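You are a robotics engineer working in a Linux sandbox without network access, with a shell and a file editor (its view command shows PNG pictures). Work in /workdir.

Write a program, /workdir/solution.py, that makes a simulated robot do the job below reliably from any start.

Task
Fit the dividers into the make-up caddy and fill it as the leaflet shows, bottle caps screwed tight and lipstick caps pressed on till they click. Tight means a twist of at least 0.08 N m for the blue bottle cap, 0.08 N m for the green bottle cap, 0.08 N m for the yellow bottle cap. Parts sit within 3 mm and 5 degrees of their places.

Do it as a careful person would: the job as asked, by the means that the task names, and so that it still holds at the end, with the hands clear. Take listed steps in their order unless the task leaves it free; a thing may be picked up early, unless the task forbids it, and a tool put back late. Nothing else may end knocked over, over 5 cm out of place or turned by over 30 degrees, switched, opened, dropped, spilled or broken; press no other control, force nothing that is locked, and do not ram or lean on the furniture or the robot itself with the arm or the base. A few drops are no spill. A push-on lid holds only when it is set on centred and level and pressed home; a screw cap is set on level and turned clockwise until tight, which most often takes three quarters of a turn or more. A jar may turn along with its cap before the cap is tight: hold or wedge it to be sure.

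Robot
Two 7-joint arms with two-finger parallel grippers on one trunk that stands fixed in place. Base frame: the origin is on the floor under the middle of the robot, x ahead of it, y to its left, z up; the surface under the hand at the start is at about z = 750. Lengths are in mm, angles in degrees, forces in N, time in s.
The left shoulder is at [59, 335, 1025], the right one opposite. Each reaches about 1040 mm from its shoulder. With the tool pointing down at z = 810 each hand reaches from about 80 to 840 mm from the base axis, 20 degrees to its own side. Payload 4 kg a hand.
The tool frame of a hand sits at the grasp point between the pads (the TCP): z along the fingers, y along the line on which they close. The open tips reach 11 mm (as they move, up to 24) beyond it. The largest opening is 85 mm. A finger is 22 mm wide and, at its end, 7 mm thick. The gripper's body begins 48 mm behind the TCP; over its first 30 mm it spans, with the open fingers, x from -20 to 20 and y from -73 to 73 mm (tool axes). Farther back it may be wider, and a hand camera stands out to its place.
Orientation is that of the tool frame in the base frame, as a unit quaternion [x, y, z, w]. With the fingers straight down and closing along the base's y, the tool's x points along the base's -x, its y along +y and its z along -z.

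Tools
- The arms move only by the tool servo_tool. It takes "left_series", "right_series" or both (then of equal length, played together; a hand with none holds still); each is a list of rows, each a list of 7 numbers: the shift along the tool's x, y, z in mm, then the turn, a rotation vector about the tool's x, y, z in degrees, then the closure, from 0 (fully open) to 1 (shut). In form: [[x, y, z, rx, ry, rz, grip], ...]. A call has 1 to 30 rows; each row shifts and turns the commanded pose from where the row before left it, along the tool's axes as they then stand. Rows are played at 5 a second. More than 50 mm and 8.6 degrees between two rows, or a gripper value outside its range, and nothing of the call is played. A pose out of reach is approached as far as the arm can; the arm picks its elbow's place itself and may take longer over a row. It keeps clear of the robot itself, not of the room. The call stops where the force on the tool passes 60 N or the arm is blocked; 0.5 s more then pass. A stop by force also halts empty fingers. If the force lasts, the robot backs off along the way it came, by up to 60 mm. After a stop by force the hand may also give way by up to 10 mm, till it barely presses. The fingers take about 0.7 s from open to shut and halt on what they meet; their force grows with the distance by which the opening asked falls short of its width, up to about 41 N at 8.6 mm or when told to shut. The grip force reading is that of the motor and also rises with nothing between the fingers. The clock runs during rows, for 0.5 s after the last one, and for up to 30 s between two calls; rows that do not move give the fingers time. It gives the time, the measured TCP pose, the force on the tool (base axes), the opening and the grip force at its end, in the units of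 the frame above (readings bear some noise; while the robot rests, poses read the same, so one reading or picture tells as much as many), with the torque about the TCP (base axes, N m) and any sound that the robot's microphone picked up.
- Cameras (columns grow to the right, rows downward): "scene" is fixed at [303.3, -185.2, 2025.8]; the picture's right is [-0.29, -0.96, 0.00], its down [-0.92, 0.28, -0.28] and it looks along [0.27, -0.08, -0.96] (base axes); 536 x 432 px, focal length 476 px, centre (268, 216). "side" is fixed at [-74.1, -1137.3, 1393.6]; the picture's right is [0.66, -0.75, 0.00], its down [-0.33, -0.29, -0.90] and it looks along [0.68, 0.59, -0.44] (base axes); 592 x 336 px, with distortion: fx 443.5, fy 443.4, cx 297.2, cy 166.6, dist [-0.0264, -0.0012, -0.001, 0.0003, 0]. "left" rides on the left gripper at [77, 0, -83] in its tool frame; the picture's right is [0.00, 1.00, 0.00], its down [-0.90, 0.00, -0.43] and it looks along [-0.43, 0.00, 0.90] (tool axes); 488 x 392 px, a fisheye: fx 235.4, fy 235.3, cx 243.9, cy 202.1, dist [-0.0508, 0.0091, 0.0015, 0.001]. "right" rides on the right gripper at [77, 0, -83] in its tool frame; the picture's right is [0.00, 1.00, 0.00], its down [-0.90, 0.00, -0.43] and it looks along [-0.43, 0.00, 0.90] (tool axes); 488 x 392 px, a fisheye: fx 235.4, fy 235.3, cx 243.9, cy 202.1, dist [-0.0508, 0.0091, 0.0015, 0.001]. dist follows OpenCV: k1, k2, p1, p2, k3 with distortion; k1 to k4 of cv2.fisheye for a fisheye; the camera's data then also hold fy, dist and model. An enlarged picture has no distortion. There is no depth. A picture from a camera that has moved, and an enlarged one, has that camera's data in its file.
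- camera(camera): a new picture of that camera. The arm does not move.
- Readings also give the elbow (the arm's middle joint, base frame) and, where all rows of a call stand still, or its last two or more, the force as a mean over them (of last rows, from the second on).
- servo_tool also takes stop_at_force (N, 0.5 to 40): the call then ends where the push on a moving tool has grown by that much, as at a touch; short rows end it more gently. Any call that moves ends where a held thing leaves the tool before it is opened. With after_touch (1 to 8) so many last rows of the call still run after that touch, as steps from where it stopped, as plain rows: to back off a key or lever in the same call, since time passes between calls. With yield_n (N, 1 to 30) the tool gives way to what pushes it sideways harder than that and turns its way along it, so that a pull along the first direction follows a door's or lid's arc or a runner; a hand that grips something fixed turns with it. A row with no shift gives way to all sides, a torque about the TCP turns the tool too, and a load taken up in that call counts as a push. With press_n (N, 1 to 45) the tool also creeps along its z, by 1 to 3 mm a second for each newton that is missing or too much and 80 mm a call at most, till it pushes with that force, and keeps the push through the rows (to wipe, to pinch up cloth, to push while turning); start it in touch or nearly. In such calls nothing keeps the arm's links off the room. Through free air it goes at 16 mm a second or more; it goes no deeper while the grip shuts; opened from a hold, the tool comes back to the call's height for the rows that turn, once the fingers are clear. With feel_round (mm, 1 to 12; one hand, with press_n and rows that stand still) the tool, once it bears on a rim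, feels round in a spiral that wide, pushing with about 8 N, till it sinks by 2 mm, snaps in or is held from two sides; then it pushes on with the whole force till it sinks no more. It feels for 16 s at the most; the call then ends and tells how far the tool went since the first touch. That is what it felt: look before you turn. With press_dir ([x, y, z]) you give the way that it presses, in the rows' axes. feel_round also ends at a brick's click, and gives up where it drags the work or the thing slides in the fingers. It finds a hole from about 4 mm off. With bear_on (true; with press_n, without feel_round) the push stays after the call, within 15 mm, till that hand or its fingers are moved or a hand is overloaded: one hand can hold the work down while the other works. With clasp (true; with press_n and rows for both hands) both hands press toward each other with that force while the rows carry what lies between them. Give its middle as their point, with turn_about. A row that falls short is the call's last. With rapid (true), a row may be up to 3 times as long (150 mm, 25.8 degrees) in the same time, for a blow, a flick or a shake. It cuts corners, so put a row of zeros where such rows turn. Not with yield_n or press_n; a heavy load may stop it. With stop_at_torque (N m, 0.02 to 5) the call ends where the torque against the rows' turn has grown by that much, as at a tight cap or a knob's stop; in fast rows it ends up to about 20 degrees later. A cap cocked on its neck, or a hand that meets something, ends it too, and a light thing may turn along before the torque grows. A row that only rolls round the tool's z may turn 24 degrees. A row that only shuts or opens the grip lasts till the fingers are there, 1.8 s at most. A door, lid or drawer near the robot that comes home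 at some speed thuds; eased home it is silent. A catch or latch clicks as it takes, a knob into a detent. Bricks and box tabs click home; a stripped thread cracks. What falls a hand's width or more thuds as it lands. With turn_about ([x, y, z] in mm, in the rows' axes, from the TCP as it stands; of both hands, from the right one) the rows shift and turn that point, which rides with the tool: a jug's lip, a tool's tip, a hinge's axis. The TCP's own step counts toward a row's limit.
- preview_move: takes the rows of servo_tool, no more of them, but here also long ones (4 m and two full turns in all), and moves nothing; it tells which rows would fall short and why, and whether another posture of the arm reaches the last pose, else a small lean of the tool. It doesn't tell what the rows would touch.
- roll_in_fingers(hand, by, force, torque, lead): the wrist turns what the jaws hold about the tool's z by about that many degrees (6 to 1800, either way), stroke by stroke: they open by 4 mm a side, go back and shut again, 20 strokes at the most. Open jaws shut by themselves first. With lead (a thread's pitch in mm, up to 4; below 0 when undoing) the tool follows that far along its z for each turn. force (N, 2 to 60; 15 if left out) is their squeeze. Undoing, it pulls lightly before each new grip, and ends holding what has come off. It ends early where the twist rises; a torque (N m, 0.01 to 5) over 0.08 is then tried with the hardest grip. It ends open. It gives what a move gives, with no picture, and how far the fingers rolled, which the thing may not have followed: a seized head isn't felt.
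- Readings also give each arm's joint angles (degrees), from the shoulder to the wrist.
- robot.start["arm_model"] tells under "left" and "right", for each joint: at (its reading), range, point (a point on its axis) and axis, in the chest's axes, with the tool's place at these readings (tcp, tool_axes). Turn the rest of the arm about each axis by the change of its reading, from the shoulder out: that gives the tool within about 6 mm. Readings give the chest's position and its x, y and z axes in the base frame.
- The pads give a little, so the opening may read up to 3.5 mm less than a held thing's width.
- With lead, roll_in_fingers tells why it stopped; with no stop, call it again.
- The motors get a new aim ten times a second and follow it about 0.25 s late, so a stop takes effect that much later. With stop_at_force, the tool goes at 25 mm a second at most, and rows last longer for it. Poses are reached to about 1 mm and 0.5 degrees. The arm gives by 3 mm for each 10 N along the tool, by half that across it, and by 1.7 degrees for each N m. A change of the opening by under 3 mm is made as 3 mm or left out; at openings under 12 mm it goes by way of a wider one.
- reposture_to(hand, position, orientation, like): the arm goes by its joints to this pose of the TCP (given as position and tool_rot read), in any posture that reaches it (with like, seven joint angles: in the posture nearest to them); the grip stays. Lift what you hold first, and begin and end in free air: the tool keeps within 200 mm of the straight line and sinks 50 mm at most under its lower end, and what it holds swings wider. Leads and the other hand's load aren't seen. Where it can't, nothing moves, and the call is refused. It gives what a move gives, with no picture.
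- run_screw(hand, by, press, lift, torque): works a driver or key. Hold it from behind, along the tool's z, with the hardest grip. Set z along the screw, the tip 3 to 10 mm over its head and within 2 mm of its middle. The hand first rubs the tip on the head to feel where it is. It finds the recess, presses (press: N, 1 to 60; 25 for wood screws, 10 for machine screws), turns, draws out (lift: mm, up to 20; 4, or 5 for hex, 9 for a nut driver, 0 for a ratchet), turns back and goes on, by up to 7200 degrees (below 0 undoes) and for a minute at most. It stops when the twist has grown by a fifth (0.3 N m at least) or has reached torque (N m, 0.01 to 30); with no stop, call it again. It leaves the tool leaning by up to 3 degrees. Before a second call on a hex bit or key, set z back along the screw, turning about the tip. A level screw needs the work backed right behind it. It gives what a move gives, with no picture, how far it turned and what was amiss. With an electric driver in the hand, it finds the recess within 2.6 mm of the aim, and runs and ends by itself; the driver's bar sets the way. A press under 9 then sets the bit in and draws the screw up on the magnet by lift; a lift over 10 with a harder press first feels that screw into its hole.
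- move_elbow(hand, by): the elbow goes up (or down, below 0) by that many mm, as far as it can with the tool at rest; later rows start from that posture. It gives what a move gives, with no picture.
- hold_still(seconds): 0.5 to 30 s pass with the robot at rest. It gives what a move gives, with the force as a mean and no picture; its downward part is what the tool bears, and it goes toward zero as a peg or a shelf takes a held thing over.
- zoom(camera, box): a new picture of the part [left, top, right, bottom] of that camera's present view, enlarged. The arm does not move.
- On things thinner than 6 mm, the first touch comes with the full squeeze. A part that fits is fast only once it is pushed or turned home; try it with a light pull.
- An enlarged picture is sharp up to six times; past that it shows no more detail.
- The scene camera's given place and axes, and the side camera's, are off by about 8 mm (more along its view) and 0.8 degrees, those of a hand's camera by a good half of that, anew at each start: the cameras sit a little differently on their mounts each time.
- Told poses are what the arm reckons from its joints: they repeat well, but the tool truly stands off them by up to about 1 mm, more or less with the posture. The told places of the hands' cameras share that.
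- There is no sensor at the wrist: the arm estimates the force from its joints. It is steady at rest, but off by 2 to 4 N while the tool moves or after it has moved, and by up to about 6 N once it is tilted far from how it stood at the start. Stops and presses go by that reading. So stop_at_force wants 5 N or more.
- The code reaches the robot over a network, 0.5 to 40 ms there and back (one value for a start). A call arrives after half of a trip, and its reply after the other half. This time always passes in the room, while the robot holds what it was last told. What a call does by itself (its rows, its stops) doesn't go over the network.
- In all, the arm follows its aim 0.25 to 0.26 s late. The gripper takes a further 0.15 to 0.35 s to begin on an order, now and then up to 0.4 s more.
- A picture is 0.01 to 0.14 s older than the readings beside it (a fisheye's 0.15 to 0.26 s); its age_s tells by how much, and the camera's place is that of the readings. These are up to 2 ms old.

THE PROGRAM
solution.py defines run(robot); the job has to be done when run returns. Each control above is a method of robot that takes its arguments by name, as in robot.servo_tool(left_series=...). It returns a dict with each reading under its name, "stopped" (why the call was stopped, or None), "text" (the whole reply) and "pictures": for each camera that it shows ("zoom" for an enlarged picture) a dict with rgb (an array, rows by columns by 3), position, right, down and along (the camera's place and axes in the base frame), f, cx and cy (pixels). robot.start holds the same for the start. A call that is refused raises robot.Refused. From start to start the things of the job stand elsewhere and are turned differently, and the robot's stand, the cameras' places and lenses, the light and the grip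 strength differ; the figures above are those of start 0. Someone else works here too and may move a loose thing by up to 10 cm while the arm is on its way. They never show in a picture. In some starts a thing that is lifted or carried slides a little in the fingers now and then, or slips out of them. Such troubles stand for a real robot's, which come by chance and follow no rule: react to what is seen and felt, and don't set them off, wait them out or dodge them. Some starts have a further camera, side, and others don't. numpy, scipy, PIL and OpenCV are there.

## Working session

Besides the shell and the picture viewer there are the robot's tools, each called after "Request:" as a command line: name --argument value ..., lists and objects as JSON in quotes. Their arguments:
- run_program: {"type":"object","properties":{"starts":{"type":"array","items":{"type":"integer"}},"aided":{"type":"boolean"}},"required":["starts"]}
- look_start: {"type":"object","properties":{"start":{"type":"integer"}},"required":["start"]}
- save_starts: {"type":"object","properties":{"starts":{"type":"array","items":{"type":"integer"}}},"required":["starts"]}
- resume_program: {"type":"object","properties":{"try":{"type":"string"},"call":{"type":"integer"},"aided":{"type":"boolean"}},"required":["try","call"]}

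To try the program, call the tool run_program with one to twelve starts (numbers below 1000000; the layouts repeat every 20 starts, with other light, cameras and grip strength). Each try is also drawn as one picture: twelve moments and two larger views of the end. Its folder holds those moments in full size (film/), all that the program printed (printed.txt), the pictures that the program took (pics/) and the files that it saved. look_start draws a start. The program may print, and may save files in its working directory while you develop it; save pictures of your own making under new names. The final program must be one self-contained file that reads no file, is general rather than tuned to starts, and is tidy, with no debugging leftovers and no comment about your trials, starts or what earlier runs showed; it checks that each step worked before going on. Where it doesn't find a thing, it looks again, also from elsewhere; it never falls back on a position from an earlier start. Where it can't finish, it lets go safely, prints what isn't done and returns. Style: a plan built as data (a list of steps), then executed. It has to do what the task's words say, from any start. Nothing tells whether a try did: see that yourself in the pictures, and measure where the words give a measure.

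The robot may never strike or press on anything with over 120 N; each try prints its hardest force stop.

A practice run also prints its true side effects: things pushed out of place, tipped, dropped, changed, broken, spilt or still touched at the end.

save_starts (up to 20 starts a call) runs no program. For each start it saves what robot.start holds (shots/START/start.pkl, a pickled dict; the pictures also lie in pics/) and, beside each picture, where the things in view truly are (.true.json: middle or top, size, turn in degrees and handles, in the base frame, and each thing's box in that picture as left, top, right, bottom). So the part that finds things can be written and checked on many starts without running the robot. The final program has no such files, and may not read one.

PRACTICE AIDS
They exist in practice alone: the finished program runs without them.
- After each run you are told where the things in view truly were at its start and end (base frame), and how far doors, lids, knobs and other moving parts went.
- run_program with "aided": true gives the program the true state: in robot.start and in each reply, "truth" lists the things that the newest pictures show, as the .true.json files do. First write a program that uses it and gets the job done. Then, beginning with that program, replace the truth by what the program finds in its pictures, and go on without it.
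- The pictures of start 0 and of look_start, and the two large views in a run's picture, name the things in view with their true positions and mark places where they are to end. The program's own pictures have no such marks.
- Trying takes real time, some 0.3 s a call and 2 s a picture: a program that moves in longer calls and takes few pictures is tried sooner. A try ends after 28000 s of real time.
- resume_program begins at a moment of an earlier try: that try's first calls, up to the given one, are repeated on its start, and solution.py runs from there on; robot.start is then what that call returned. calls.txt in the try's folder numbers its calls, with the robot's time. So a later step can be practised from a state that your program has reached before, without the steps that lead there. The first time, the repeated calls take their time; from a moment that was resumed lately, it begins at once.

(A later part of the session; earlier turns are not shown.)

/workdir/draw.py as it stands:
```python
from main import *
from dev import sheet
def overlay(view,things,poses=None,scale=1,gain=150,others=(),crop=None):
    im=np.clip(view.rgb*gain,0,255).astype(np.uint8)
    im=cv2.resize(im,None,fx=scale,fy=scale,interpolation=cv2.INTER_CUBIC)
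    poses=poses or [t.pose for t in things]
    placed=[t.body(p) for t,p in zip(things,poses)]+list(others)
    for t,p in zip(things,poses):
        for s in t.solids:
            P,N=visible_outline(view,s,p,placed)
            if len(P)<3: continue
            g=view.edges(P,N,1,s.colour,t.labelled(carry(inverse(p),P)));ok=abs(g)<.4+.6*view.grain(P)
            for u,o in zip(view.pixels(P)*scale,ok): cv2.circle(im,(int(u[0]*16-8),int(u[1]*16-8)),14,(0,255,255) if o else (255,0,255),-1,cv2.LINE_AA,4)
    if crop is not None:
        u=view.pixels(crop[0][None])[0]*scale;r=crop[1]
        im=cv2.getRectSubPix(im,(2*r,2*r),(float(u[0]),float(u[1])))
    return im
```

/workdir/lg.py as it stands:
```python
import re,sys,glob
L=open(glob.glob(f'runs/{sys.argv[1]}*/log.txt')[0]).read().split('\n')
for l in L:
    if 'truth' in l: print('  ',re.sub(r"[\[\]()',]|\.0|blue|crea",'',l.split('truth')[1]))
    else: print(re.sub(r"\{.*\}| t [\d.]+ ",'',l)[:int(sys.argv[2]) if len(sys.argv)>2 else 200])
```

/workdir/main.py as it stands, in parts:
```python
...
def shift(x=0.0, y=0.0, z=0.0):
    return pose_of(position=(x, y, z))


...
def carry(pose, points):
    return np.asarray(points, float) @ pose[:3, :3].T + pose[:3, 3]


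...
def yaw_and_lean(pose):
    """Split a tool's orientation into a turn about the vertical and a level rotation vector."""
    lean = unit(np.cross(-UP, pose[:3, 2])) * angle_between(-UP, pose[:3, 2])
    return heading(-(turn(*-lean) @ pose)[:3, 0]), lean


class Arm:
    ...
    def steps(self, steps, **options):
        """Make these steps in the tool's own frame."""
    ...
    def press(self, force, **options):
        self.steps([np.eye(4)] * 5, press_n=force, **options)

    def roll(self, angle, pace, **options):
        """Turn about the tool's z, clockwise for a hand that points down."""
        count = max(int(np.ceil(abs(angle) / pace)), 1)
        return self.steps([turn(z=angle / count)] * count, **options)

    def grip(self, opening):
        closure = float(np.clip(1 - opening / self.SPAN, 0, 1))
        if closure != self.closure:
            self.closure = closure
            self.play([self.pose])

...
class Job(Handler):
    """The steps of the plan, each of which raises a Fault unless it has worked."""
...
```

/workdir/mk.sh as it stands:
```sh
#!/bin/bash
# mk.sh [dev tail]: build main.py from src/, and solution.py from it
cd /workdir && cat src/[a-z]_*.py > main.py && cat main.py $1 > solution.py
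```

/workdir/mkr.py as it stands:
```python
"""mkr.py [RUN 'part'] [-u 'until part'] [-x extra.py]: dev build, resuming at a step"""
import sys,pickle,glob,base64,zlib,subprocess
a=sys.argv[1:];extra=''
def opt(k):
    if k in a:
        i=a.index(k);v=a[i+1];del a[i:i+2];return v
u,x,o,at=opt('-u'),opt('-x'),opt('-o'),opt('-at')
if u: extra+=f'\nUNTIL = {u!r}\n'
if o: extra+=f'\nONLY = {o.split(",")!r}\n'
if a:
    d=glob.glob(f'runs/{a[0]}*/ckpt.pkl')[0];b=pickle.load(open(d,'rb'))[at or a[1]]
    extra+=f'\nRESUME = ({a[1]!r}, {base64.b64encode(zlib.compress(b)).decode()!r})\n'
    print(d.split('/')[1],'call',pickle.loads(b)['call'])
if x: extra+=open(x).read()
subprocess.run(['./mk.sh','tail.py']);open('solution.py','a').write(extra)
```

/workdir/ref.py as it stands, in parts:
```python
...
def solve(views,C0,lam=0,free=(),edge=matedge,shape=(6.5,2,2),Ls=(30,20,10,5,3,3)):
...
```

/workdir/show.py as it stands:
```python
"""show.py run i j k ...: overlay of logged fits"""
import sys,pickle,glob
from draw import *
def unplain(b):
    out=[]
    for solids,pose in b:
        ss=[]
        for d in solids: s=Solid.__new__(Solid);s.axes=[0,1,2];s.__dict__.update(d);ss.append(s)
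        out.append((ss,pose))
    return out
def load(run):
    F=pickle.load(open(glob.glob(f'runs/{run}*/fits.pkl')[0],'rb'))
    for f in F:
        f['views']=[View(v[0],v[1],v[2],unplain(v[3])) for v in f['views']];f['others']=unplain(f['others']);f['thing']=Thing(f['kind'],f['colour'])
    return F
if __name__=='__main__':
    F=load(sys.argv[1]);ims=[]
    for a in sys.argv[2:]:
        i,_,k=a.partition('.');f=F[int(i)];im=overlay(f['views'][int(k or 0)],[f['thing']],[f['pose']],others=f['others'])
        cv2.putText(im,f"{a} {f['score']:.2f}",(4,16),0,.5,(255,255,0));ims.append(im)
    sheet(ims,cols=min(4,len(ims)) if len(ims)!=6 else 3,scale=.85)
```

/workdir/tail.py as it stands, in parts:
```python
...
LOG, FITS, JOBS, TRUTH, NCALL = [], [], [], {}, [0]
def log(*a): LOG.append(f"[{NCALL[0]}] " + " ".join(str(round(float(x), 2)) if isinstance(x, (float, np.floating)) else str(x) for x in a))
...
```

View /workdir/v/m.png

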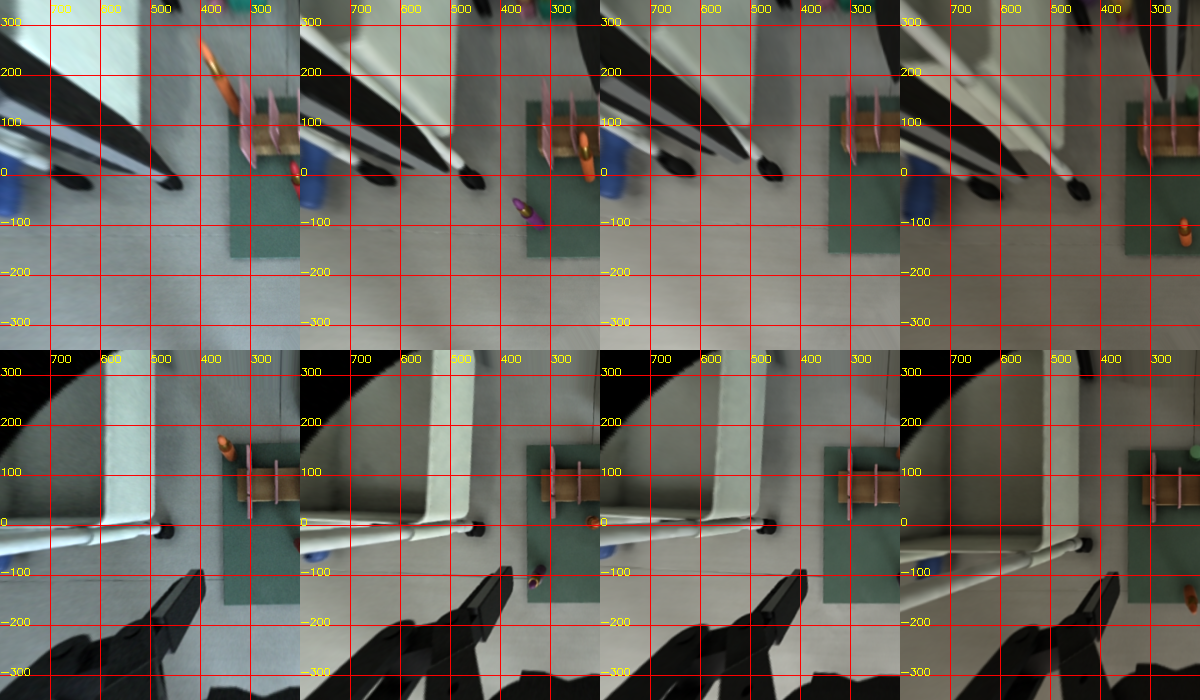

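```bash
cd /workdir && python3 lg.py 024_start2 210 2>/dev/null | awk '/\[634\] STEP/,/\[742\]/' | grep -v "^\[6[4-8][0-9]\]    \|^\[7[0-2][0-9]\]    " | head -50; python3 lg.py 024_start3 210 2>/dev/null | awk '/\[638\] STEP/,/\[727\]/' | grep -v "^\[6[7-9][0-9]\]    \|^\[70[0-9]\]    " | grep -v "^\[6[345][0-9]\]    " | head -60
```

```text
[634] STEP red lipstick
[634] plan red lipstick cpu 34
[634]   plan -> ('left', 'lean', 0, 'twist', -96, 45)
[634] take red lipstick cpu 35
[635]    r 14 [ 369.8 -340.3  929.8] F [-1.6  0.3 -0.4] Mz 0.08 w 37.5 0.1 j7 51.7 
[636]    l 1 [369.9 340.3 929.3] F [ 2.   0.2 -0.4] Mz -0.11 w 29.2 0.1 j7 50.0 
[637]    l 11 [576.6 154.3 861.3] F [ 0.6 -0.5 -0.6] Mz -0.06 w 29.2 0.0 j7 82.8 
[639] fit 124 red lipstick views 1 score 0.99 moved [ 0.1  0.1 -0. ] [ 0.  -0.   2.8] at [576.9 154.8 791.5] err [-0.1 -1.2  0.5] yaw  tilt 0.0 0
[644] FAULT the red lipstick has slipped from the fingers
[646] find_again red lipstick cpu 35
[656] find_all cpu 37
[684] STEP red lipstick+
[684] plan red lipstick cpu 53
[684]   plan -> ('left', 'lean', 0, 'twist', 78, -49)
[684] take red lipstick cpu 53
[689] fit 125 red lipstick views 1 score 0.95 moved [ 0.1  0.3 -0. ] [-0.   0.   1.2] at [578.4 153.9 791.5] err [ 0.4 -0.1  0.5] yaw  tilt 0.0 0
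[690]    l 2 [578.6 154.4 860.4] F [ 0.4 -0.5 -1.2] Mz -0.09 w 28.9 0.1 j7 -69.0 
[691]    l 7 [577.8 153.4 825. ] F [0.7 0.2 0.6] Mz 0.05 w 28.9 0.1 j7 -68.7 
[692]    l 1 [577.7 153.4 825. ] F [0.5 0.2 0.6] Mz 0.04 w 16.7 19.5 j7 -68.7 
[693]    l 5 [578.6 153.  850.4] F [ 0.5  1.7 -0.6] Mz -0.26 w 16.7 19.7 j7 -69.2 
[694]    l 25 [382.4 105.5 919.6] F [ 1.4  1.  -0.5] Mz -0.1 w 16.7 19.7 j7 45.1 
[696] fit 126 red lipstick views 1 score 0.93 moved [0.2 0.1 0.5] [-0.3 -0.8  0. ] at [382.1 104.9 885.5] err [ 0.1 -0.1 -0.5] yaw  tilt 0.99 1
[697] fit 127 cream caddy views 1 score 0.37 moved [ 0.5 -0.3  0. ] [ 0.  -0.  -0.1] at [338.7  27.3 769. ] err [-26.3  25.3   0. ] yaw -0.14 tilt 0.0 0
[697] FAULT the cream caddy is not where it was
[699]    l 2 [382.4 105.5 919.5] F [ 1.5  1.1 -0.6] Mz -0.09 w 16.7 19.3 j7 45.1 
[699] find_again cream caddy cpu 53
[708] find_all cpu 57
[730]    r 11 [603.2 -54.5 957.2] F [-0.6  1.6 -1.6] Mz 0.05 w 85.3 0.0 j7 -32.2 
[731]    r 2 [604.  -55.8 960.8] F [-1.7  1.6 -0.7] Mz -0.01 w 85.3 0.2 j7 -32.0 
[734]    r 6 [ 612.5 -236.3  960.5] F [-2.5 -0.1 -1.2] Mz 0.08 w 85.3 0.0 j7 -11.5 
[736] STEP red lipstick++
[737]    r 9 [ 369.7 -340.3  930.6] F [-1.6  0.6 -0.3] Mz -0.03 w 85.3 0.0 j7 49.9 
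[738]    l 20 [745.  142.2 923.1] F [0.3 2.3 0.3] Mz -0.16 w 16.7 19.7 j7 -1.0 left hand out of reach, approached as far as the arm can: row 15 (row 15: joint 4 at its end (1 is at the shoulder); short by 21.0 
[738] FAULT the left arm did not arrive (out of reach)
[740]    l 2 [745.  142.3 923. ] F [0.3 2.3 0.3] Mz -0.16 w 16.7 19.9 j7 -1.0 
[740] STEP red lipstick+++
[741]    l 6 [745.4 141.6 922.7] F [0.2 2.7 0.1] Mz -0.08 w 16.7 19.4 j7 -1.1 left hand out of reach, approached as far as the arm can: row 1 (row 1: joint 4 at its end (1 is at the shoulder); short by 26.0 mm 
[741] FAULT the left arm did not arrive (out of reach)
[743]    l 2 [745.5 141.6 922.8] F [0.3 2.8 0.1] Mz -0.09 w 16.7 19.1 j7 -1.1 
[743] STEP red lipstick++++
[744]    l 6 [746.4 140.7 921.6] F [ 1.1  1.3 -0.3] Mz -0.07 w 16.7 19.6 j7 -1.6 left hand out of reach, approached as far as the arm can: row 1 (row 1: joint 4 at its end (1 is at the shoulder); short by 26.0 
[744] FAULT the left arm did not arrive (out of reach)
[746]    l 2 [746.4 140.7 921.8] F [ 1.1  1.4 -0.3] Mz -0.07 w 16.7 19.8 j7 -1.6 
[746] STEP red lipstick+++++
[747]    l 6 [747.8 140.8 921.4] F [ 1.8  0.7 -0.4] Mz -0.03 w 16.7 19.8 j7 -1.6 left hand out of reach, approached as far as the arm can: row 1 (row 1: joint 4 at its end (1 is at the shoulder); short by 26.0 
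[747] FAULT the left arm did not arrive (out of reach)
[747] lay_aside cpu 69
[748]    l 14 [364.2 169.5 918.8] F [ 0.3  1.3 -1.6] Mz -0.1 w 16.7 20.2 j7 17.1 
[749]    l 30 [365.1 168.8 828.6] F [ 1.   0.9 -0.2] Mz 0.04 w 16.7 19.6 j7 12.5 
[750]    l 20 [364.9 169.8 818.9] F [ 0.1 -0.3  1.2] Mz 0.04 w 16.7 19.8 j7 12.1 stopped in row 5 (left hand): touch
[638] STEP orange lipstick
[638] examine orange lipstick cpu 39
[644] fit 114 orange lipstick views 2 score 0.88 moved [0.  0.6 0.2] [-0.3  0.  -2.7] at [761.4 173.  789.9] err [ 0.4 -0.  -1.1] yaw  tilt 0.06 0
[644] plan orange lipstick cpu 39
[644]   plan -> ('left', 'lean', 8, 'twist', -42, 47)
[644] take orange lipstick cpu 40
[648] fit 115 orange lipstick views 1 score 0.89 moved [-0.3  0.8 -0. ] [ 0.   0.  -0.9] at [761.1 173.7 789.9] err [ 0.1  0.7 -1.1] yaw  tilt 0.06 0
[655] fit 116 orange lipstick views 1 score 0.88 moved [-0.1  0.1 -0.1] [-0.3 -0.1 -0.1] at [285.7   5.7 884.4] err [-0.3 -0.3 -1.6] yaw  tilt 0.19 1
[656] fit 117 cream caddy views 1 score 0.88 moved [ 1.1 -0.9  0. ] [ 0.  -0.  -1.6] at [362.7   2.2 769. ] err [-0.3 -0.8  0. ] yaw -0.3 tilt 0.01 0
[659] fit 118 orange lipstick views 1 score 0.8 moved [ 0.2 -0.1 -0.3] [-0.1 -0.  -0. ] at [340.8   3.5 840.2] err [-0.2 -0.5 -0.8] yaw  tilt 0.3 1
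[659] fit 119 orange lipstick views 1 score 0.82 moved [ 0.8 -0.1 -1.3] [-0.1 -0.3 -0. ] at [341.2   3.4 841.1] err [ 0.2 -0.6  0.1] yaw  tilt 0.35 1
[659] fit 120 orange lipstick views 1 score 0.53 moved [ 2.   0.1 -2.1] [-0.5  3.5 -0.1] at [340.4   3.2 842.2] err [-0.6 -0.8  1.2] yaw  tilt 6.4 1
[659] fit 121 orange lipstick views 1 score 0.56 moved [ 0.2 -0.1 -0.4] [-0.  -9.2 -0. ] at [341.    3.5 840.2] err [ 0.  -0.5 -0.8] yaw  tilt 0.88 1
[659] fit 122 orange lipstick views 1 score 0.63 moved [ 3.5  0.1 -0.1] [ 0.  -2.9  0. ] at [337.2   3.5 841.5] err [-3.8 -0.5  0.5] yaw  tilt 22.86 1
[659] fit 123 orange lipstick views 1 score 0.4 moved [-1.8 -0.2  1.1] [ 0.6 -5.3 -0.1] at [343.5   3.6 839.2] err [ 2.5 -0.4 -1.8] yaw  tilt 14.82 1
[659] fit 124 orange lipstick views 1 score 0.78 moved [ 1.1 -0.1 -6.4] [-0.1 -0.1 -0. ] at [340.8   3.5 840.3] err [-0.2 -0.5 -0.7] yaw  tilt 0.32 1
[659] fit 125 orange lipstick views 1 score 0.65 moved [ 0.5 -0.1 -6.3] [-0.4  7.5 -0.1] at [340.3   3.3 840.1] err [-0.7 -0.7 -0.9] yaw  tilt 2.45 1
[659] fit 126 orange lipstick views 1 score 0.5 moved [-2.9 -0.  -0.5] [ 0.2 -2.  -0. ] at [339.9   3.5 834.1] err [-1.1 -0.5 -6.9] yaw  tilt 8.08 1
[659] fit 127 orange lipstick views 1 score 0.57 moved [ 1.7 -0.1 -0.7] [-0.  -3.5 -0. ] at [334.8   3.9 835.9] err [-6.2 -0.1 -5.1] yaw  tilt 23.4 1
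[659] fit 128 orange lipstick views 1 score 0.46 moved [-2.4 -0.   0.3] [  0.2 -10.9  -0. ] at [339.9   3.6 833.6] err [-1.1 -0.4 -7.4] yaw  tilt 9.16 1
[659] fit 129 orange lipstick views 1 score 0.71 moved [-2.9  0.3 -5.3] [-0.   1.3  0. ] at [337.7   3.3 832.6] err [-3.3 -0.7 -8.4] yaw  tilt 1.44 1
[659] fit 130 orange lipstick views 1 score 0.74 moved [-4.5  0.3 -5.9] [-0.  11.1  0. ] at [338.    3.3 833.2] err [-3.  -0.7 -7.8] yaw  tilt 1.24 1
[659] fit 131 orange lipstick views 1 score 0.29 moved [-0.3 -0.1 -1.2] [ 0.7  2.2 -0.1] at [344.3   3.6 829.5] err [  3.3  -0.4 -11.5] yaw  tilt 12.25 1
[659] fit 132 orange lipstick views 1 score 0.51 moved [ 0.6 -0.2 -2.8] [ 0.1 -3.4  0. ] at [333.1   4.1 831.8] err [-7.9  0.1 -9.2] yaw  tilt 23.31 1
[659] fit 133 orange lipstick views 1 score 0.35 moved [-0.2  0.1 -5.4] [-0.   5.6 -0. ] at [348.3   2.7 835.2] err [ 7.3 -1.3 -5.8] yaw  tilt 25.65 1
[660] fit 134 cream caddy views 2 score 0.87 moved [-0.2 -0.2  0. ] [-0.  0.  0.] at [362.5   2.  769. ] err [-0.5 -1.   0. ] yaw -0.28 tilt 0.01 0
[661]    l 2 [337.7   3.6 868.8] F [ 1.   1.4 -1.1] Mz 0.13 w 16.8 26.5 j7 -62.8 
[662]    l 12 [338.2   4.1 832.2] F [-0.1  0.2  0.5] Mz 0.09 w 16.8 26.8 j7 -65.2 
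[663]    l 7 [337.6   3.  825.6] F [0.7 2.6 3.2] Mz -0.07 w 16.8 26.4 j7 -64.7 
[664]    l 1 [337.4   3.1 825.7] F [ 0.7  1.9 -0.6] Mz -0.08 w 28.3 0.1 j7 -64.6 
[665]    l 6 [336.4   3.9 873.6] F [ 1.2  2.5 -0.1] Mz -0.19 w 28.3 0.1 j7 -61.8 
[665] inspect orange lipstick cpu 41
[666]    l 10 [263.5  16.2 875. ] F [0.5 0.7 0.1] Mz -0.16 w 28.3 0.1 j7 -118.2 
[669]    l 6 [284.7 -60.3 876. ] F [-0.1  0.6  0.4] Mz -0.14 w 28.3 0.1 j7 -136.3 
[671] fit 135 cream caddy views 2 score 0.91 moved [-2.7  0.2  0. ] [-0.  -0.  -0.1] at [359.9   2.2 769. ] err [-3.1 -0.8  0. ] yaw -0.38 tilt 0.01 0
[671] fit 136 orange lipstick views 2 score 0.74 moved [ 2.2 -0.1 -0. ] [-0.  -0.   1.7] at [340.2   3.1 793.5] err [-0.8  0.1  0.5] yaw  tilt 0.0 0
[671] nudge orange lipstick cpu 41
[671] plan orange lipstick cpu 41
[671]   plan -> ('left', 'lean', 8, 'twist', 47, 47)
[671] take orange lipstick cpu 43
[675] fit 137 orange lipstick views 1 score 0.55 moved [ 1.2 -0.  -0. ] [-0.   0.   1.1] at [341.3   3.1 793.5] err [0.3 0.1 0.5] yaw  tilt 0.0 0
[675] FAULT the orange lipstick is not where it was
[677] find_again orange lipstick cpu 43
[687] find_all cpu 45
[710]    r 9 [ 600.7 -136.4  959.4] F [-2.9 -3.5 -0.3] Mz 0.16 w 85.2 0.0 j7 -26.5 
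[713]    r 6 [ 608.  -317.1  960.9] F [-1.7 -1.  -0.4] Mz 0.12 w 85.2 0.1 j7 -2.9 
[715] STEP orange lipstick+
[715] examine orange lipstick cpu 58
[716]    r 14 [302.8  90.8 865.9] F [-1.3 -4.   0.7] Mz 0.23 w 85.2 0.1 j7 -129.4 
[719]    r 5 [277.9   3.  870.1] F [-1.3 -0.9  0.6] Mz -0.01 w 85.2 0.1 j7 -108.8 
[721] fit 138 orange lipstick views 2 score 0.69 moved [ 0.8  0.4 -1.2] [ 0.3 -2.9  2.2] at [340.7   3.2 792.2] err [-0.3  0.2 -0.8] yaw  tilt 0.43 0
[721] plan orange lipstick cpu 58
[721]   plan -> None
[721] bring_near orange lipstick cpu 59
[721] plan orange lipstick cpu 59
[721]   plan -> ('right', 'lean', 0, 'twist', -104, -103)
[721] take orange lipstick cpu 59
[722]    r 1 [278.    3.1 869.8] F [-1.4 -1.1  0.5] Mz -0.01 w 35.3 0.0 j7 -108.8 
[723]    r 7 [340.5   2.9 861.3] F [-2.3 -0.5  1. ] Mz 0.06 w 35.3 0.1 j7 -95.3 
[725] fit 139 orange lipstick views 1 score 0.51 moved [-0.  0. -0.] [ 0.   0.  -4.7] at [340.6   3.2 792.2] err [-0.4  0.2 -0.8] yaw  tilt 0.43 0
```

```bash
cd /workdir && python3 show.py 024_start3 135.0 135.1 136.0 136.1 137 134.0 134.1 139 && python3 - <<'E'
import pickle,glob,numpy as np
from draw import *
np.set_printoptions(precision=1,suppress=True,linewidth=200)
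for d in sorted(glob.glob('runs/024*'))+['runs/023_start0']:
    F=pickle.load(open(d+'/fits.pkl','rb'))
    E=[(i,(carry(f['pose'],(0,0,19))-f['truth']['centre'])[:2],f['score']) for i,f in enumerate(F) if f['kind']=='caddy' and len(f['views'])==2]
    print(d,' '.join(f"{i}:{e[0]:.1f},{e[1]:.1f}" for i,e,s in E if np.abs(e).max()>1.2), len(E))
E
```

```text
runs/024_start1 109:-2.5,-0.3 112:-2.2,0.0 120:-2.3,-0.2 123:-2.0,0.0 130:-2.0,-0.5 133:-1.9,-1.0 140:-3.3,0.2 150:-2.9,0.3 172:-2.1,-1.2 181:-2.6,0.0 33
runs/024_start2 15:0.0,-1.4 18
runs/024_start3 86:-0.5,-1.4 109:-2.0,-0.3 112:-1.4,0.1 135:-3.1,-0.8 24
runs/024_start4  17
runs/023_start0 17:-2.1,-0.3 21:-2.1,-0.3 31:-1.4,0.7 32:0.6,1.6 33:5.4,-2.5 34:12.6,-8.6 112:1.7,0.3 149:1.6,-0.8 233:-2.3,0.6 23
```

View /workdir/v/m.png

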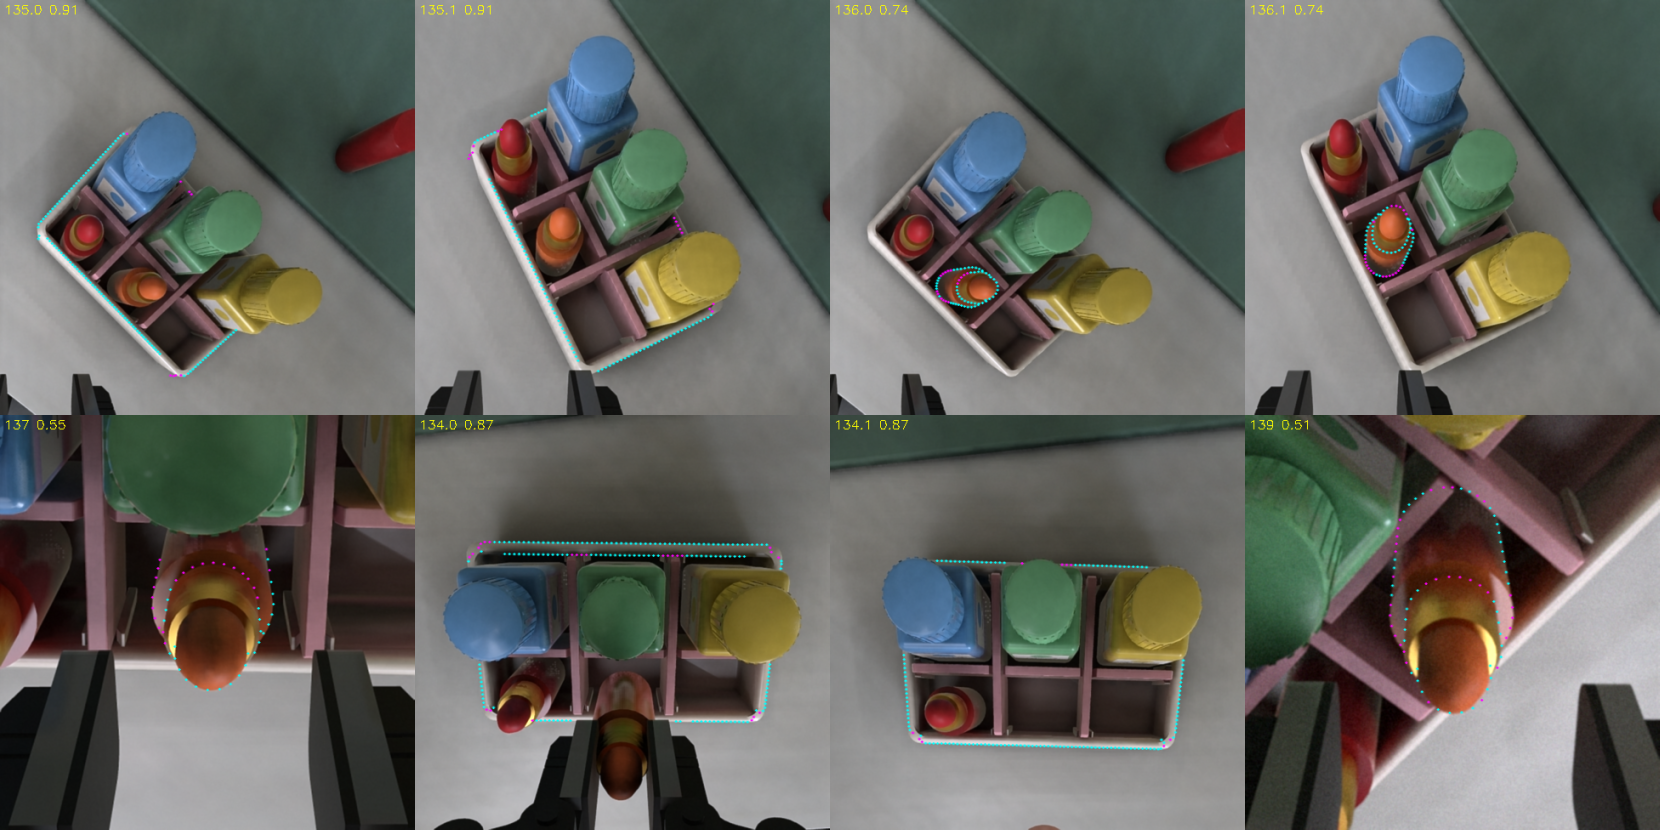

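```bash
cd /workdir && grep -h -B2 "left the tool" runs/024*/log.txt | cut -c1-170; grep -h "^\[7[3-9]\] fit\|^\[54[0-5]\] fit\|^\[53[89]\]" runs/024_start4/log.txt | cut -c1-200; grep -h "fit" runs/024_start[1-4]/log.txt | awk '{print}' | grep -v "fit.*caddy" | python3 -c "
import sys,re
for l in sys.stdin:
    m=re.search(r'score ([\d.]+).*tilt ([\d.]+) (\d+)',l)
    if m and int(m[3])>3 and int(m[3])<80 and float(m[1])>.8: print(l[:190].rstrip())
" | head -20
```

```text
[642]    l 1  t 974.2 [576.9 154.2 825.2] F [1.4 1.4 0.6] Mz -0.1 w 16.7 17.5 j7 79.6 
[643]    l 5  t 975.8 [576.3 154.4 850.2] F [ 0.4  0.6 -1.3] Mz -0.4 w 16.7 16.8 j7 80.2 
[644]    l 20  t 977.0 [576.6 154.5 920. ] F [ 0.3 -0.5 -1. ] Mz -0.24 w 8.4 0.0 j7 81.9 stopped in row 5 (left hand): the held thing left the tool; the commanded pose is
--
[59]    l 6 {'stop_at_force': 10} t 107.3 [713.9 240.2 805.6] F [ 0.7 -3.   1.8] Mz 0.03 w 15.6 0.0 j7 -7.0 
[60]    l 1  t 108.4 [713.8 240.2 805.6] F [ 0.6 -3.1  1.6] Mz 0.02 w 3.9 31.4 j7 -7.0 
[61]    l 5  t 109.7 [714.  240.5 830.8] F [ 1.5 -1.1  2.2] Mz -0.04 w 0.0 28.4 j7 -7.1 stopped in row 5 (left hand): the held thing left the tool; the commanded pose is 
--
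[524]    r 1  t 760.1 [ 530.8 -282.6  787.4] F [0.8 0.4 0.4] Mz 0.1 w 26.0 27.3 j7 31.8 stops so far: 1
[525]    r 5  t 761.6 [ 531.1 -283.2  812.4] F [-0.1 -0.4 -0.2] Mz -0.02 w 26.0 27.6 j7 33.2 stops so far: 1
[526]    r 17  t 764.5 [435.3 -93.4 882. ] F [ 0.4 -0.3 -0.7] Mz -0.02 w 17.2 0.1 j7 50.0 stops so far: 1 | stopped in row 13 (right hand): the held thing left the tool; 
[77] fit 19 pink long divider views 1 score 1.0 moved [-0.4 -0.3  0. ] [0. 0. 0.] at [713.7 240.1 780. ] err [-0.3 -0.9  0. ] yaw 0.45 tilt 0.0 0
[538] STEP yellow bottle cap+
[538] plan yellow bottle cap cpu 39
[538]   plan -> ('right', 'lean', 0, 'twist', -109, 82)
[538] take yellow bottle cap cpu 40
[539]    r 1  t 780.3 [449.5 -99.9 873.6] F [0.2 0.1 0.1] Mz -0.04 w 38.0 0.1 j7 44.1 stops so far: 1
[542] fit 140 yellow bottle cap views 1 score 1.0 moved [0.2 0.3 0. ] [-0.  -0.   1.1] at [423.8 -84.1 760. ] err [-0.2 -0.1  0. ] yaw  tilt 0.0 180
```

```bash
cd /workdir && python3 - <<'E'
import re,glob
for d in sorted(glob.glob('runs/024*')):
    L=open(d+'/log.txt').read().split('\n');cur=[];out=[]
    for l in L:
        if 'STEP' in l and 'bottle cap' in l: out.append('\n'+d[-6:]+l.split('STEP')[1][:8]+': ')
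        m=re.search(r"\]\s+[lr] (\d+) \{'press_n': 12, 'stop_at_torque.*Mz (\S+) w (\S+) (\S+) j7 (\S+)",l)
        if m: cur=(m[1],'S' if 'stopped' in l else '-',m[2],m[4],(re.search(r'row (\d+)',l) or [0,m[1]])[1])
        if '] twist' in l: out.append(f"{cur[4]}/{cur[0]}{cur[1]}({l.split()[-1]}) ")
    print(''.join(out),cur[3])
E
python3 lg.py 024_start2 150 2>/dev/null | awk '/^\[47[0-9]\]/,/^\[499\]/'
```

```text
start1 blue bo: 13/13-(-0.02) 13/13-(0.05) 13/13-(0.02) 13/13-(0.02) 13/13-(-0.02) 13/13-(0.08) 13/13-(0.0) 5/13S(0.21) 3/9S(0.41) 
start1 green b: 
start1 green b: 13/13-(0.04) 13/13-(0.01) 13/13-(0.02) 13/13-(-0.01) 13/13-(0.05) 13/13-(0.15) 13/13-(0.02) 5/13S(0.37) 5/10S(0.31) 
start1 yellow : 13/13-(0.03) 13/13-(0.08) 13/13-(0.0) 13/13-(-0.02) 13/13-(-0.02) 13/13-(-0.07) 13/13-(-0.03) 5/13S(0.11) 7/13S(0.27) 3/13S(0.15)  33.0

start2 blue bo: 13/13-(-0.11) 13/13-(0.06) 13/13-(0.07) 10/13S(0.04) 13/13-(-0.14) 13/13-(-0.1) 13/13-(0.05) 13/13-(0.13) 3/13S(0.11) 7/13S(0.22) 7/13S(0.15) 
start2 green b: 13/13-(0.12) 13/13-(0.06) 13/13-(-0.07) 13/13-(-0.01) 13/13-(0.12) 13/13-(-0.03) 13/13-(-0.01) 3/13S(0.03) 4/13S(0.06) 3/13S(0.17) 6/13S(0.11) 2/13S(0.08) 5/13S(0.13) 7/13S(0.2) 12/13S(0.4) 
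start2 yellow : 13/13-(-0.05) 13/13-(0.02) 13/13-(0.01) 13/13-(0.02) 13/13-(0.07) 13/13-(-0.01) 13/13-(0.01) 11/13S(0.17) 9/13S(0.46)  23.5

start3 blue bo: 13/13-(0.06) 13/13-(-0.01) 13/13-(0.0) 13/13-(0.02) 13/13-(0.01) 13/13-(-0.04) 13/13-(0.0) 7/13S(0.31) 2/8S(0.29) 
start3 green b: 12/13S(0.02) 13/13-(-0.05) 13/13-(0.01) 4/13S(-0.03) 13/13-(0.05) 13/13-(-0.01) 13/13-(-0.02) 13/13-(0.05) 6/13S(0.22) 2/13S(0.18) 
start3 yellow : 13/13-(-0.02) 13/13-(0.02) 13/13-(0.0) 13/13-(0.02) 13/13-(0.02) 13/13-(-0.01) 3/13S(0.04) 13/13-(0.09) 6/13S(0.27) 2/13S(0.1) 4/13S(0.26) 2/13S(0.18)  32.5

start4 blue bo: 13/13-(0.01) 13/13-(-0.06) 13/13-(-0.03) 13/13-(0.04) 13/13-(0.01) 13/13-(-0.01) 13/13-(-0.01) 4/13S(0.13) 3/13S(0.38) 2/13S(0.37) 
start4 green b: 
start4 green b: 13/13-(0.06) 13/13-(-0.02) 13/13-(0.01) 13/13-(-0.07) 13/13-(-0.03) 13/13-(0.0) 13/13-(0.0) 6/13S(0.47) 2/9S(0.36) 
start4 yellow : 
start4 yellow : 
start4 yellow : 
start4 yellow : 
start4 yellow : 
start4 yellow :  34.5
[470]    r 13 [380.1   3.6 851.2] F [-2.1 -0.5 -1.3] Mz 0.12 w 25.7 23.8 j7 86.7 stopped in row 3 (right hand): the torque grew by the amount asked; t
[471]    r 5 [380.5   4.8 850.6] F [-4.1 -1.6 11.3] Mz 0.07 w 25.7 24.3 j7 86.4 
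[472]    r 2 [380.6   5.1 849.2] F [-3.6 -1.5 10.5] Mz 0.3 w 25.7 23.9 j7 78.1 
[473]    r 1 [380.5   4.9 849.3] F [-1.2  1.9 -1.4] Mz 0.13 w 33.5 0.1 j7 78.0 
[474]    r 1 [380.5   4.8 850.2] F [-1.7  1.3 -2.4] Mz 0.03 w 33.5 0.1 j7 78.2 
[474] twist 0.17
[475]    r 2 [380.9   2.7 851.9] F [-1.7  1.3 -2.4] Mz 0.07 w 33.5 0.1 j7 78.4 
[476]    r 1 [380.9   2.7 851.9] F [-1.2  1.2 -2.6] Mz 0.02 w 25.7 23.8 j7 78.4 
[477]    r 13 [380.7   2.3 846.2] F [-3.5 -0.8 -2.5] Mz -0.04 w 25.7 24.0 j7 53.7 stopped in row 6 (right hand): the torque grew by the amount asked; 
[478]    r 5 [381.2   3.  845.6] F [-6.7 -4.9 11.6] Mz -0.01 w 25.7 23.6 j7 53.7 
[479]    r 2 [380.7   2.9 844.7] F [-4.7 -1.9 12.6] Mz 0.14 w 25.7 23.5 j7 45.7 
[480]    r 1 [380.7   2.7 844.8] F [-0.6  0.4 -0.3] Mz 0.03 w 34.3 0.0 j7 45.7 
[481]    r 1 [380.6   2.7 844.7] F [-0.6  0.1 -0.4] Mz 0.06 w 34.3 0.1 j7 45.3 
[481] twist 0.11
[482]    r 2 [381.3   3.2 852.3] F [-2.5  0.  -1.8] Mz -0.1 w 34.3 0.1 j7 45.5 
[483]    r 1 [381.2   3.1 852.2] F [-2.5 -0.7 -1.9] Mz -0.1 w 25.7 24.2 j7 45.5 
[484]    r 13 [380.7   3.7 851. ] F [-0.5  1.4  0.9] Mz -0.01 w 25.7 23.9 j7 42.3 stopped in row 2 (right hand): the torque grew by the amount asked; 
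[485]    r 5 [380.9   4.2 850.1] F [-3.1 -0.5 11.9] Mz 0.07 w 25.7 23.8 j7 42.3 
[486]    r 2 [381.    4.2 848.7] F [-4.1  0.   9.6] Mz 0.1 w 25.9 23.3 j7 34.6 
[487]    r 1 [381.1   4.  848.9] F [-2.5  0.4 -0.4] Mz 0.02 w 34.0 0.0 j7 34.6 
[488]    r 1 [380.2   3.4 849.8] F [-0.4  1.   1.3] Mz -0.1 w 34.0 0.1 j7 34.3 
[488] twist 0.08
[489]    r 2 [381.6   3.4 851.8] F [ 0.3  1.4 -0.9] Mz 0.08 w 34.0 0.0 j7 33.9 
[490]    r 1 [381.5   3.3 852.6] F [-0.2  1.4  0.5] Mz 0.04 w 25.9 24.0 j7 33.9 
[491]    r 13 [380.4   4.1 849.4] F [-0.3  1.6 -0.9] Mz 0.02 w 25.7 23.4 j7 16.4 stopped in row 5 (right hand): the torque grew by the amount asked; t
[492]    r 5 [381.   5. 849.] F [-4.6 -1.8 12.2] Mz 0.03 w 25.7 23.3 j7 16.4 
[493]    r 2 [380.4   5.2 847.8] F [-0.7  0.7  8.3] Mz 0.19 w 25.7 23.1 j7 8.6 
[494]    r 1 [380.3   5.1 847.9] F [ 0.5  1.7 -2.5] Mz 0.06 w 33.5 0.0 j7 8.5 
[495]    r 1 [380.3   3.6 848. ] F [-0.4 -0.3 -2.2] Mz 0.05 w 33.5 0.1 j7 8.6 
[495] twist 0.13
[496]    r 2 [381.    3.9 853. ] F [-0.2  1.8 -2.6] Mz 0.05 w 33.5 0.1 j7 8.8 
[497]    r 1 [380.9   3.9 853. ] F [-0.4  1.9 -2.5] Mz 0.06 w 25.7 23.7 j7 8.8 
[498]    r 13 [383.3   3.2 846. ] F [ 0.  -0.2 -1.4] Mz 0.04 w 25.7 23.4 j7 -29.1 stopped in row 7 (right hand): the torque grew by the amount asked; 
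[499]    r 5 [383.8   3.6 845.8] F [-1.1 -1.3 11.9] Mz -0.02 w 25.7 23.4 j7 -29.0 
```

```bash
cd /workdir && cat > x1.py <<'E'

def yaws():
    T = {t['name']: t for t in TRUTH['now']}
    return [(T[n]['yaw'] if n in T else None) for n in ('green bottle cap', 'green lotion bottle', 'cream make-up caddy')], T.get('green bottle cap', {}).get('centre')
def tighten(arm, angle):
    arm.grip(0)
    t0 = arm.torque; j = lambda: round(yaw_and_lean(arm.pose)[0])
    log('Y start', j(), yaws(), t0)
    if arm.roll(angle, 8, press_n=12, stop_at_torque=0.25):
        log('Y stop ', j(), yaws(), arm.torque)
        arm.press(12)
        log('Y press', j(), yaws(), arm.torque)
        arm.roll(10, 5, press_n=12)
    log('Y end  ', j(), yaws(), arm.torque)
    loaded = arm.torque
    arm.grip(arm.opening + 8)
    log('Y open ', j(), yaws(), arm.torque)
    twist = loaded - arm.torque
    arm.steps([shift(z=-6)])
    return twist
Job.tighten = staticmethod(tighten)
E
python3 mkr.py 024_start2 'green bottle cap' -u 'yellow bottle cap' -x x1.py
```

```text
024_start2 call 391
```

Request:
resume_program --try "024_start2" --call 391 --aided true

```text
start 2: the program ran to its end; ended at 765 s after 119 calls; force stops 0; side effects: none; picture: runs/025_start2/film.png
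truly, at the start (base frame, mm): cream make-up caddy middle [551.0, 0.0, 775.0], turned 133.0 degrees; long pink divider middle [693.0, 282.0, 780.0], turned -87.0 degrees; short pink divider middle [695.0, 234.0, 780.0], turned -87.0 degrees; short pink divider middle [698.0, 186.0, 780.0], turned -87.0 degrees; red lipstick middle [577.0, 156.0, 791.0], turned 76.0 degrees; orange lipstick middle [626.0, 207.0, 791.0], turned -155.0 degrees; purple lipstick middle [524.0, 303.0, 791.0], turned -10.0 degrees; blue lotion bottle middle [666.0, -139.0, 792.0], turned 37.0 degrees; green lotion bottle middle [771.0, -167.0, 792.0], turned 152.0 degrees; yellow lotion bottle middle [772.0, 143.0, 792.0], turned -134.0 degrees; red lipstick cap middle [798.0, -338.0, 773.0], turned -176.0 degrees; orange lipstick cap middle [700.0, -197.0, 773.0], turned 36.0 degrees; purple lipstick cap middle [727.0, -271.0, 773.0], turned 9.0 degrees; blue bottle cap middle [514.0, -281.0, 766.0], turned 130.0 degrees; green bottle cap middle [523.0, -163.0, 766.0], turned -106.0 degrees; yellow bottle cap middle [510.0, -213.0, 766.0], turned 163.0 degrees
truly, at the end (base frame, mm): cream make-up caddy middle [365.0, 2.0, 769.0], turned -90.0 degrees; long pink divider middle [359.0, 2.0, 776.0], turned 180.0 degrees; short pink divider middle [364.0, -21.0, 776.0], turned -91.0 degrees; short pink divider middle [365.0, 24.0, 776.0], turned -90.0 degrees; red lipstick middle [577.0, 156.0, 791.0], turned 76.0 degrees; orange lipstick middle [626.0, 207.0, 791.0], turned -155.0 degrees; purple lipstick middle [524.0, 303.0, 791.0], turned -10.0 degrees; blue lotion bottle middle [382.0, 46.0, 794.0], turned 91.0 degrees; green lotion bottle middle [382.0, 2.0, 794.0], turned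 -90.0 degrees; yellow lotion bottle middle [381.0, -42.0, 794.0], turned -90.0 degrees; red lipstick cap middle [798.0, -338.0, 773.0], turned -176.0 degrees; orange lipstick cap middle [700.0, -197.0, 773.0], turned 36.0 degrees; purple lipstick cap middle [727.0, -271.0, 773.0], turned 9.0 degrees; blue bottle cap middle [382.0, 46.0, 830.0], turned -137.0 degrees; green bottle cap middle [382.0, 2.0, 830.0], turned -43.0 degrees; yellow bottle cap middle [510.0, -213.0, 766.0], turned 163.0 degrees
```

```bash
cd /workdir && grep "\] Y\|twist" runs/025_start2/log.txt | grep -v plan | tail -52 | cut -c1-110 | sed 's/\.0\b//g'
```

```text
[416] Y start -59 ([-43, -90, -90], [381, 4, 834]) -0.2
[417] Y stop  -74 ([-57, -89, -90], [381, 4, 834]) 0.1
[418] Y press -74 ([-57, -88, -90], [382, 4, 834]) 0.18
[419] Y end   -84 ([-67, -88, -90], [382, 4, 834]) -0.04
[420] Y open  -84 ([-67, -88, -90], [381, 4, 834]) 0.13
[423] Y start -84 ([-67, -88, -90], [380, 4, 834]) -0.12
[424] Y stop  -149 ([-131, -88, -90], [382, 4, 834]) 0.21
[425] Y press -149 ([-132, -88, -90], [383, 5, 834]) 0.1
[426] Y end   -159 ([-141, -88, -90], [382, 5, 834]) 0.09
[427] Y open  -159 ([-141, -88, -90], [382, 4, 834]) 0.07
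[430] Y start -159 ([-141, -88, -90], [382, 4, 834]) -0.01
[431] Y end   101 ([119, -88, -90], [382, 4, 833]) 0.01
[432] Y open  101 ([119, -88, -90], [382, 4, 833]) 0.07
[436] Y start 16 ([119, -88, -90], [382, 3, 834]) 0.05
[437] Y end   -83 ([22, -88, -90], [382, 4, 833]) -0.04
[438] Y open  -83 ([22, -88, -90], [382, 4, 833]) -0.07
[441] Y start -84 ([22, -88, -90], [381, 4, 833]) 0.03
[442] Y end   176 ([-77, -89, -90], [382, 4, 832]) 0.11
[443] Y open  176 ([-77, -89, -90], [382, 4, 832]) 0.15
[446] Y start 176 ([-77, -89, -90], [382, 4, 832]) -0.03
[447] Y end   77 ([-176, -89, -90], [382, 5, 832]) -0.02
[448] Y open  76 ([-177, -89, -90], [382, 4, 832]) -0.19
[452] Y start 16 ([-177, -89, -90], [382, 4, 832]) 0.09
[453] Y end   -83 ([83, -89, -90], [382, 4, 831]) 0.04
[454] Y open  -83 ([83, -89, -90], [382, 4, 831]) -0.03
[457] Y start -83 ([83, -89, -90], [381, 4, 831]) 0.08
[458] Y end   177 ([-18, -90, -90], [382, 4, 830]) 0.04
[459] Y open  177 ([-18, -90, -90], [382, 4, 831]) 0
[462] Y start 176 ([-18, -90, -90], [382, 3, 831]) -0.03
[463] Y stop  161 ([-33, -89, -90], [382, 4, 831]) -0.03
[464] Y press 161 ([-33, -89, -90], [382, 5, 830]) 0.02
[465] Y end   151 ([-42, -91, -90], [382, 5, 830]) 0.1
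[466] Y open  151 ([-42, -91, -90], [381, 5, 830]) 0
[472] Y start 16 ([-42, -92, -90], [381, 4, 831]) 0.12
[473] Y stop  -33 ([-46, -93, -90], [381, 4, 830]) 0.01
[474] Y press -33 ([-46, -93, -90], [381, 4, 830]) 0
[475] Y end   -42 ([-47, -94, -90], [381, 4, 830]) 0.31
[476] Y open  -42 ([-47, -94, -90], [381, 4, 830]) 0.04
[479] Y start -43 ([-47, -94, -90], [380, 4, 830]) -0.05
[480] Y stop  -67 ([-48, -95, -90], [380, 3, 831]) 0.01
[481] Y press -67 ([-48, -95, -90], [381, 4, 830]) -0.01
[482] Y end   -77 ([-50, -97, -90], [381, 4, 830]) 0.22
[483] Y open  -77 ([-50, -97, -90], [380, 3, 830]) 0.02
```

```bash
cd /workdir && python3 - <<'E'
import cv2,numpy as np
a=cv2.imread('shots/0/pics/000_scene.png')[20:260,0:420];b=cv2.imread('shots/0/pics/000_side.png')[20:260,60:480]
ims=[]
for im,(x0,y0) in ((a,(0,20)),(b,(60,20))):
    im=cv2.convertScaleAbs(cv2.resize(im,None,fx=2,fy=2,interpolation=cv2.INTER_CUBIC),alpha=1.4)
    for x in range(0,420,40): cv2.putText(im,str(x+x0),(2*x,10),0,.35,(0,255,255));cv2.line(im,(2*x,12),(2*x,20),(0,255,255))
    for y in range(0,240,40): cv2.putText(im,str(y+y0),(0,2*y),0,.35,(0,255,255));cv2.line(im,(0,2*y),(8,2*y),(0,255,255))
    ims.append(im)
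cv2.imwrite('v/m.png',np.hstack(ims))
E
```

```text
(no output)
```

View /workdir/v/m.png

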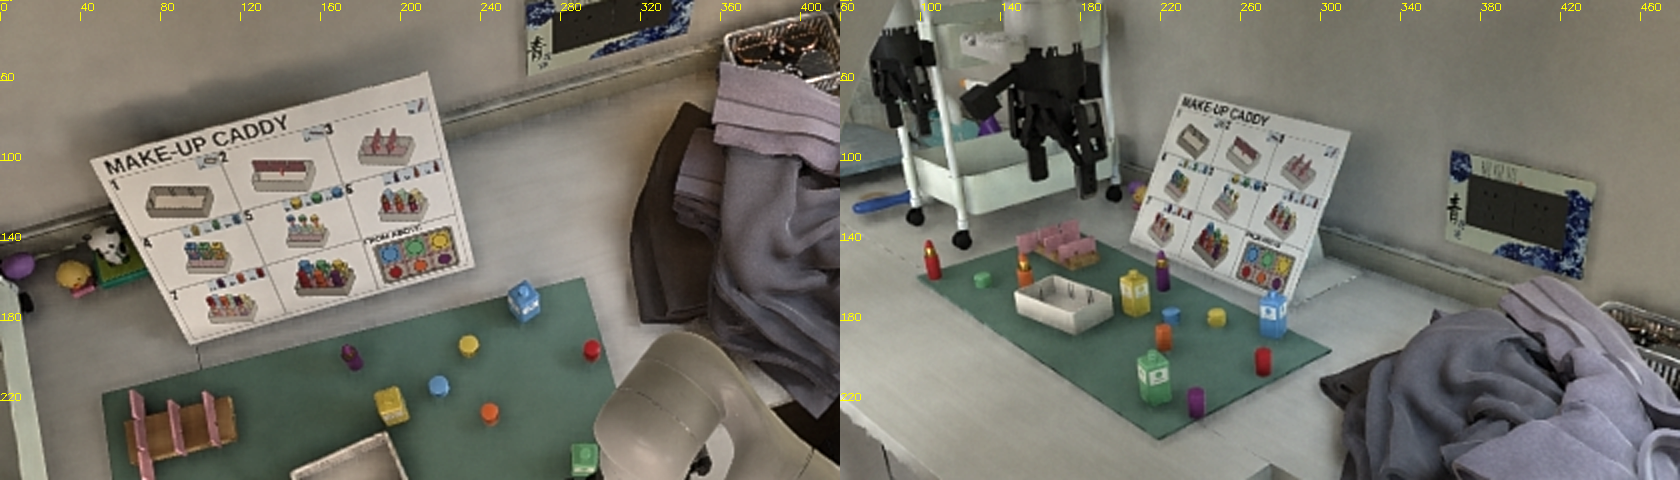

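```bash
cd /workdir && python3 - <<'E'
import json,numpy as np
np.set_printoptions(precision=0,suppress=True)
C=[json.load(open(f'shots/0/pics/000_{c}.json')) for c in ('scene','side')]
def tri(*px):
    A=0;b=0
    for c,(u,v) in zip(C,px):
        d=np.array(c['along'])+(u-c['cx'])/c['f']*np.array(c['right'])+(v-c['cy'])/c['f']*np.array(c['down']);d/=np.linalg.norm(d)
        M=np.eye(3)-np.outer(d,d);A=A+M;b=b+M@c['position']
    return np.linalg.solve(A,b)
for n,a,b in [('TL',(45,99.5),(231,66.5)),('TR',(214,56),(316,86)),('BR',(237,153),(283,170)),('BL',(96,192.5),(205,139.5)),('matFR',(292,159),(306,195)),('clothes',(320,182),(301,207)),('pink',(360,54),(395,160))]: print(n,tri(a,b))
E
```

```text
TL [1025.  157. 1003.]
TR [1019. -264. 1006.]
BR [ 860. -262.  763.]
BL [867. 151. 754.]
matFR [ 801. -409.  751.]
clothes [ 708. -463.  771.]
pink [ 954. -631.  899.]
```

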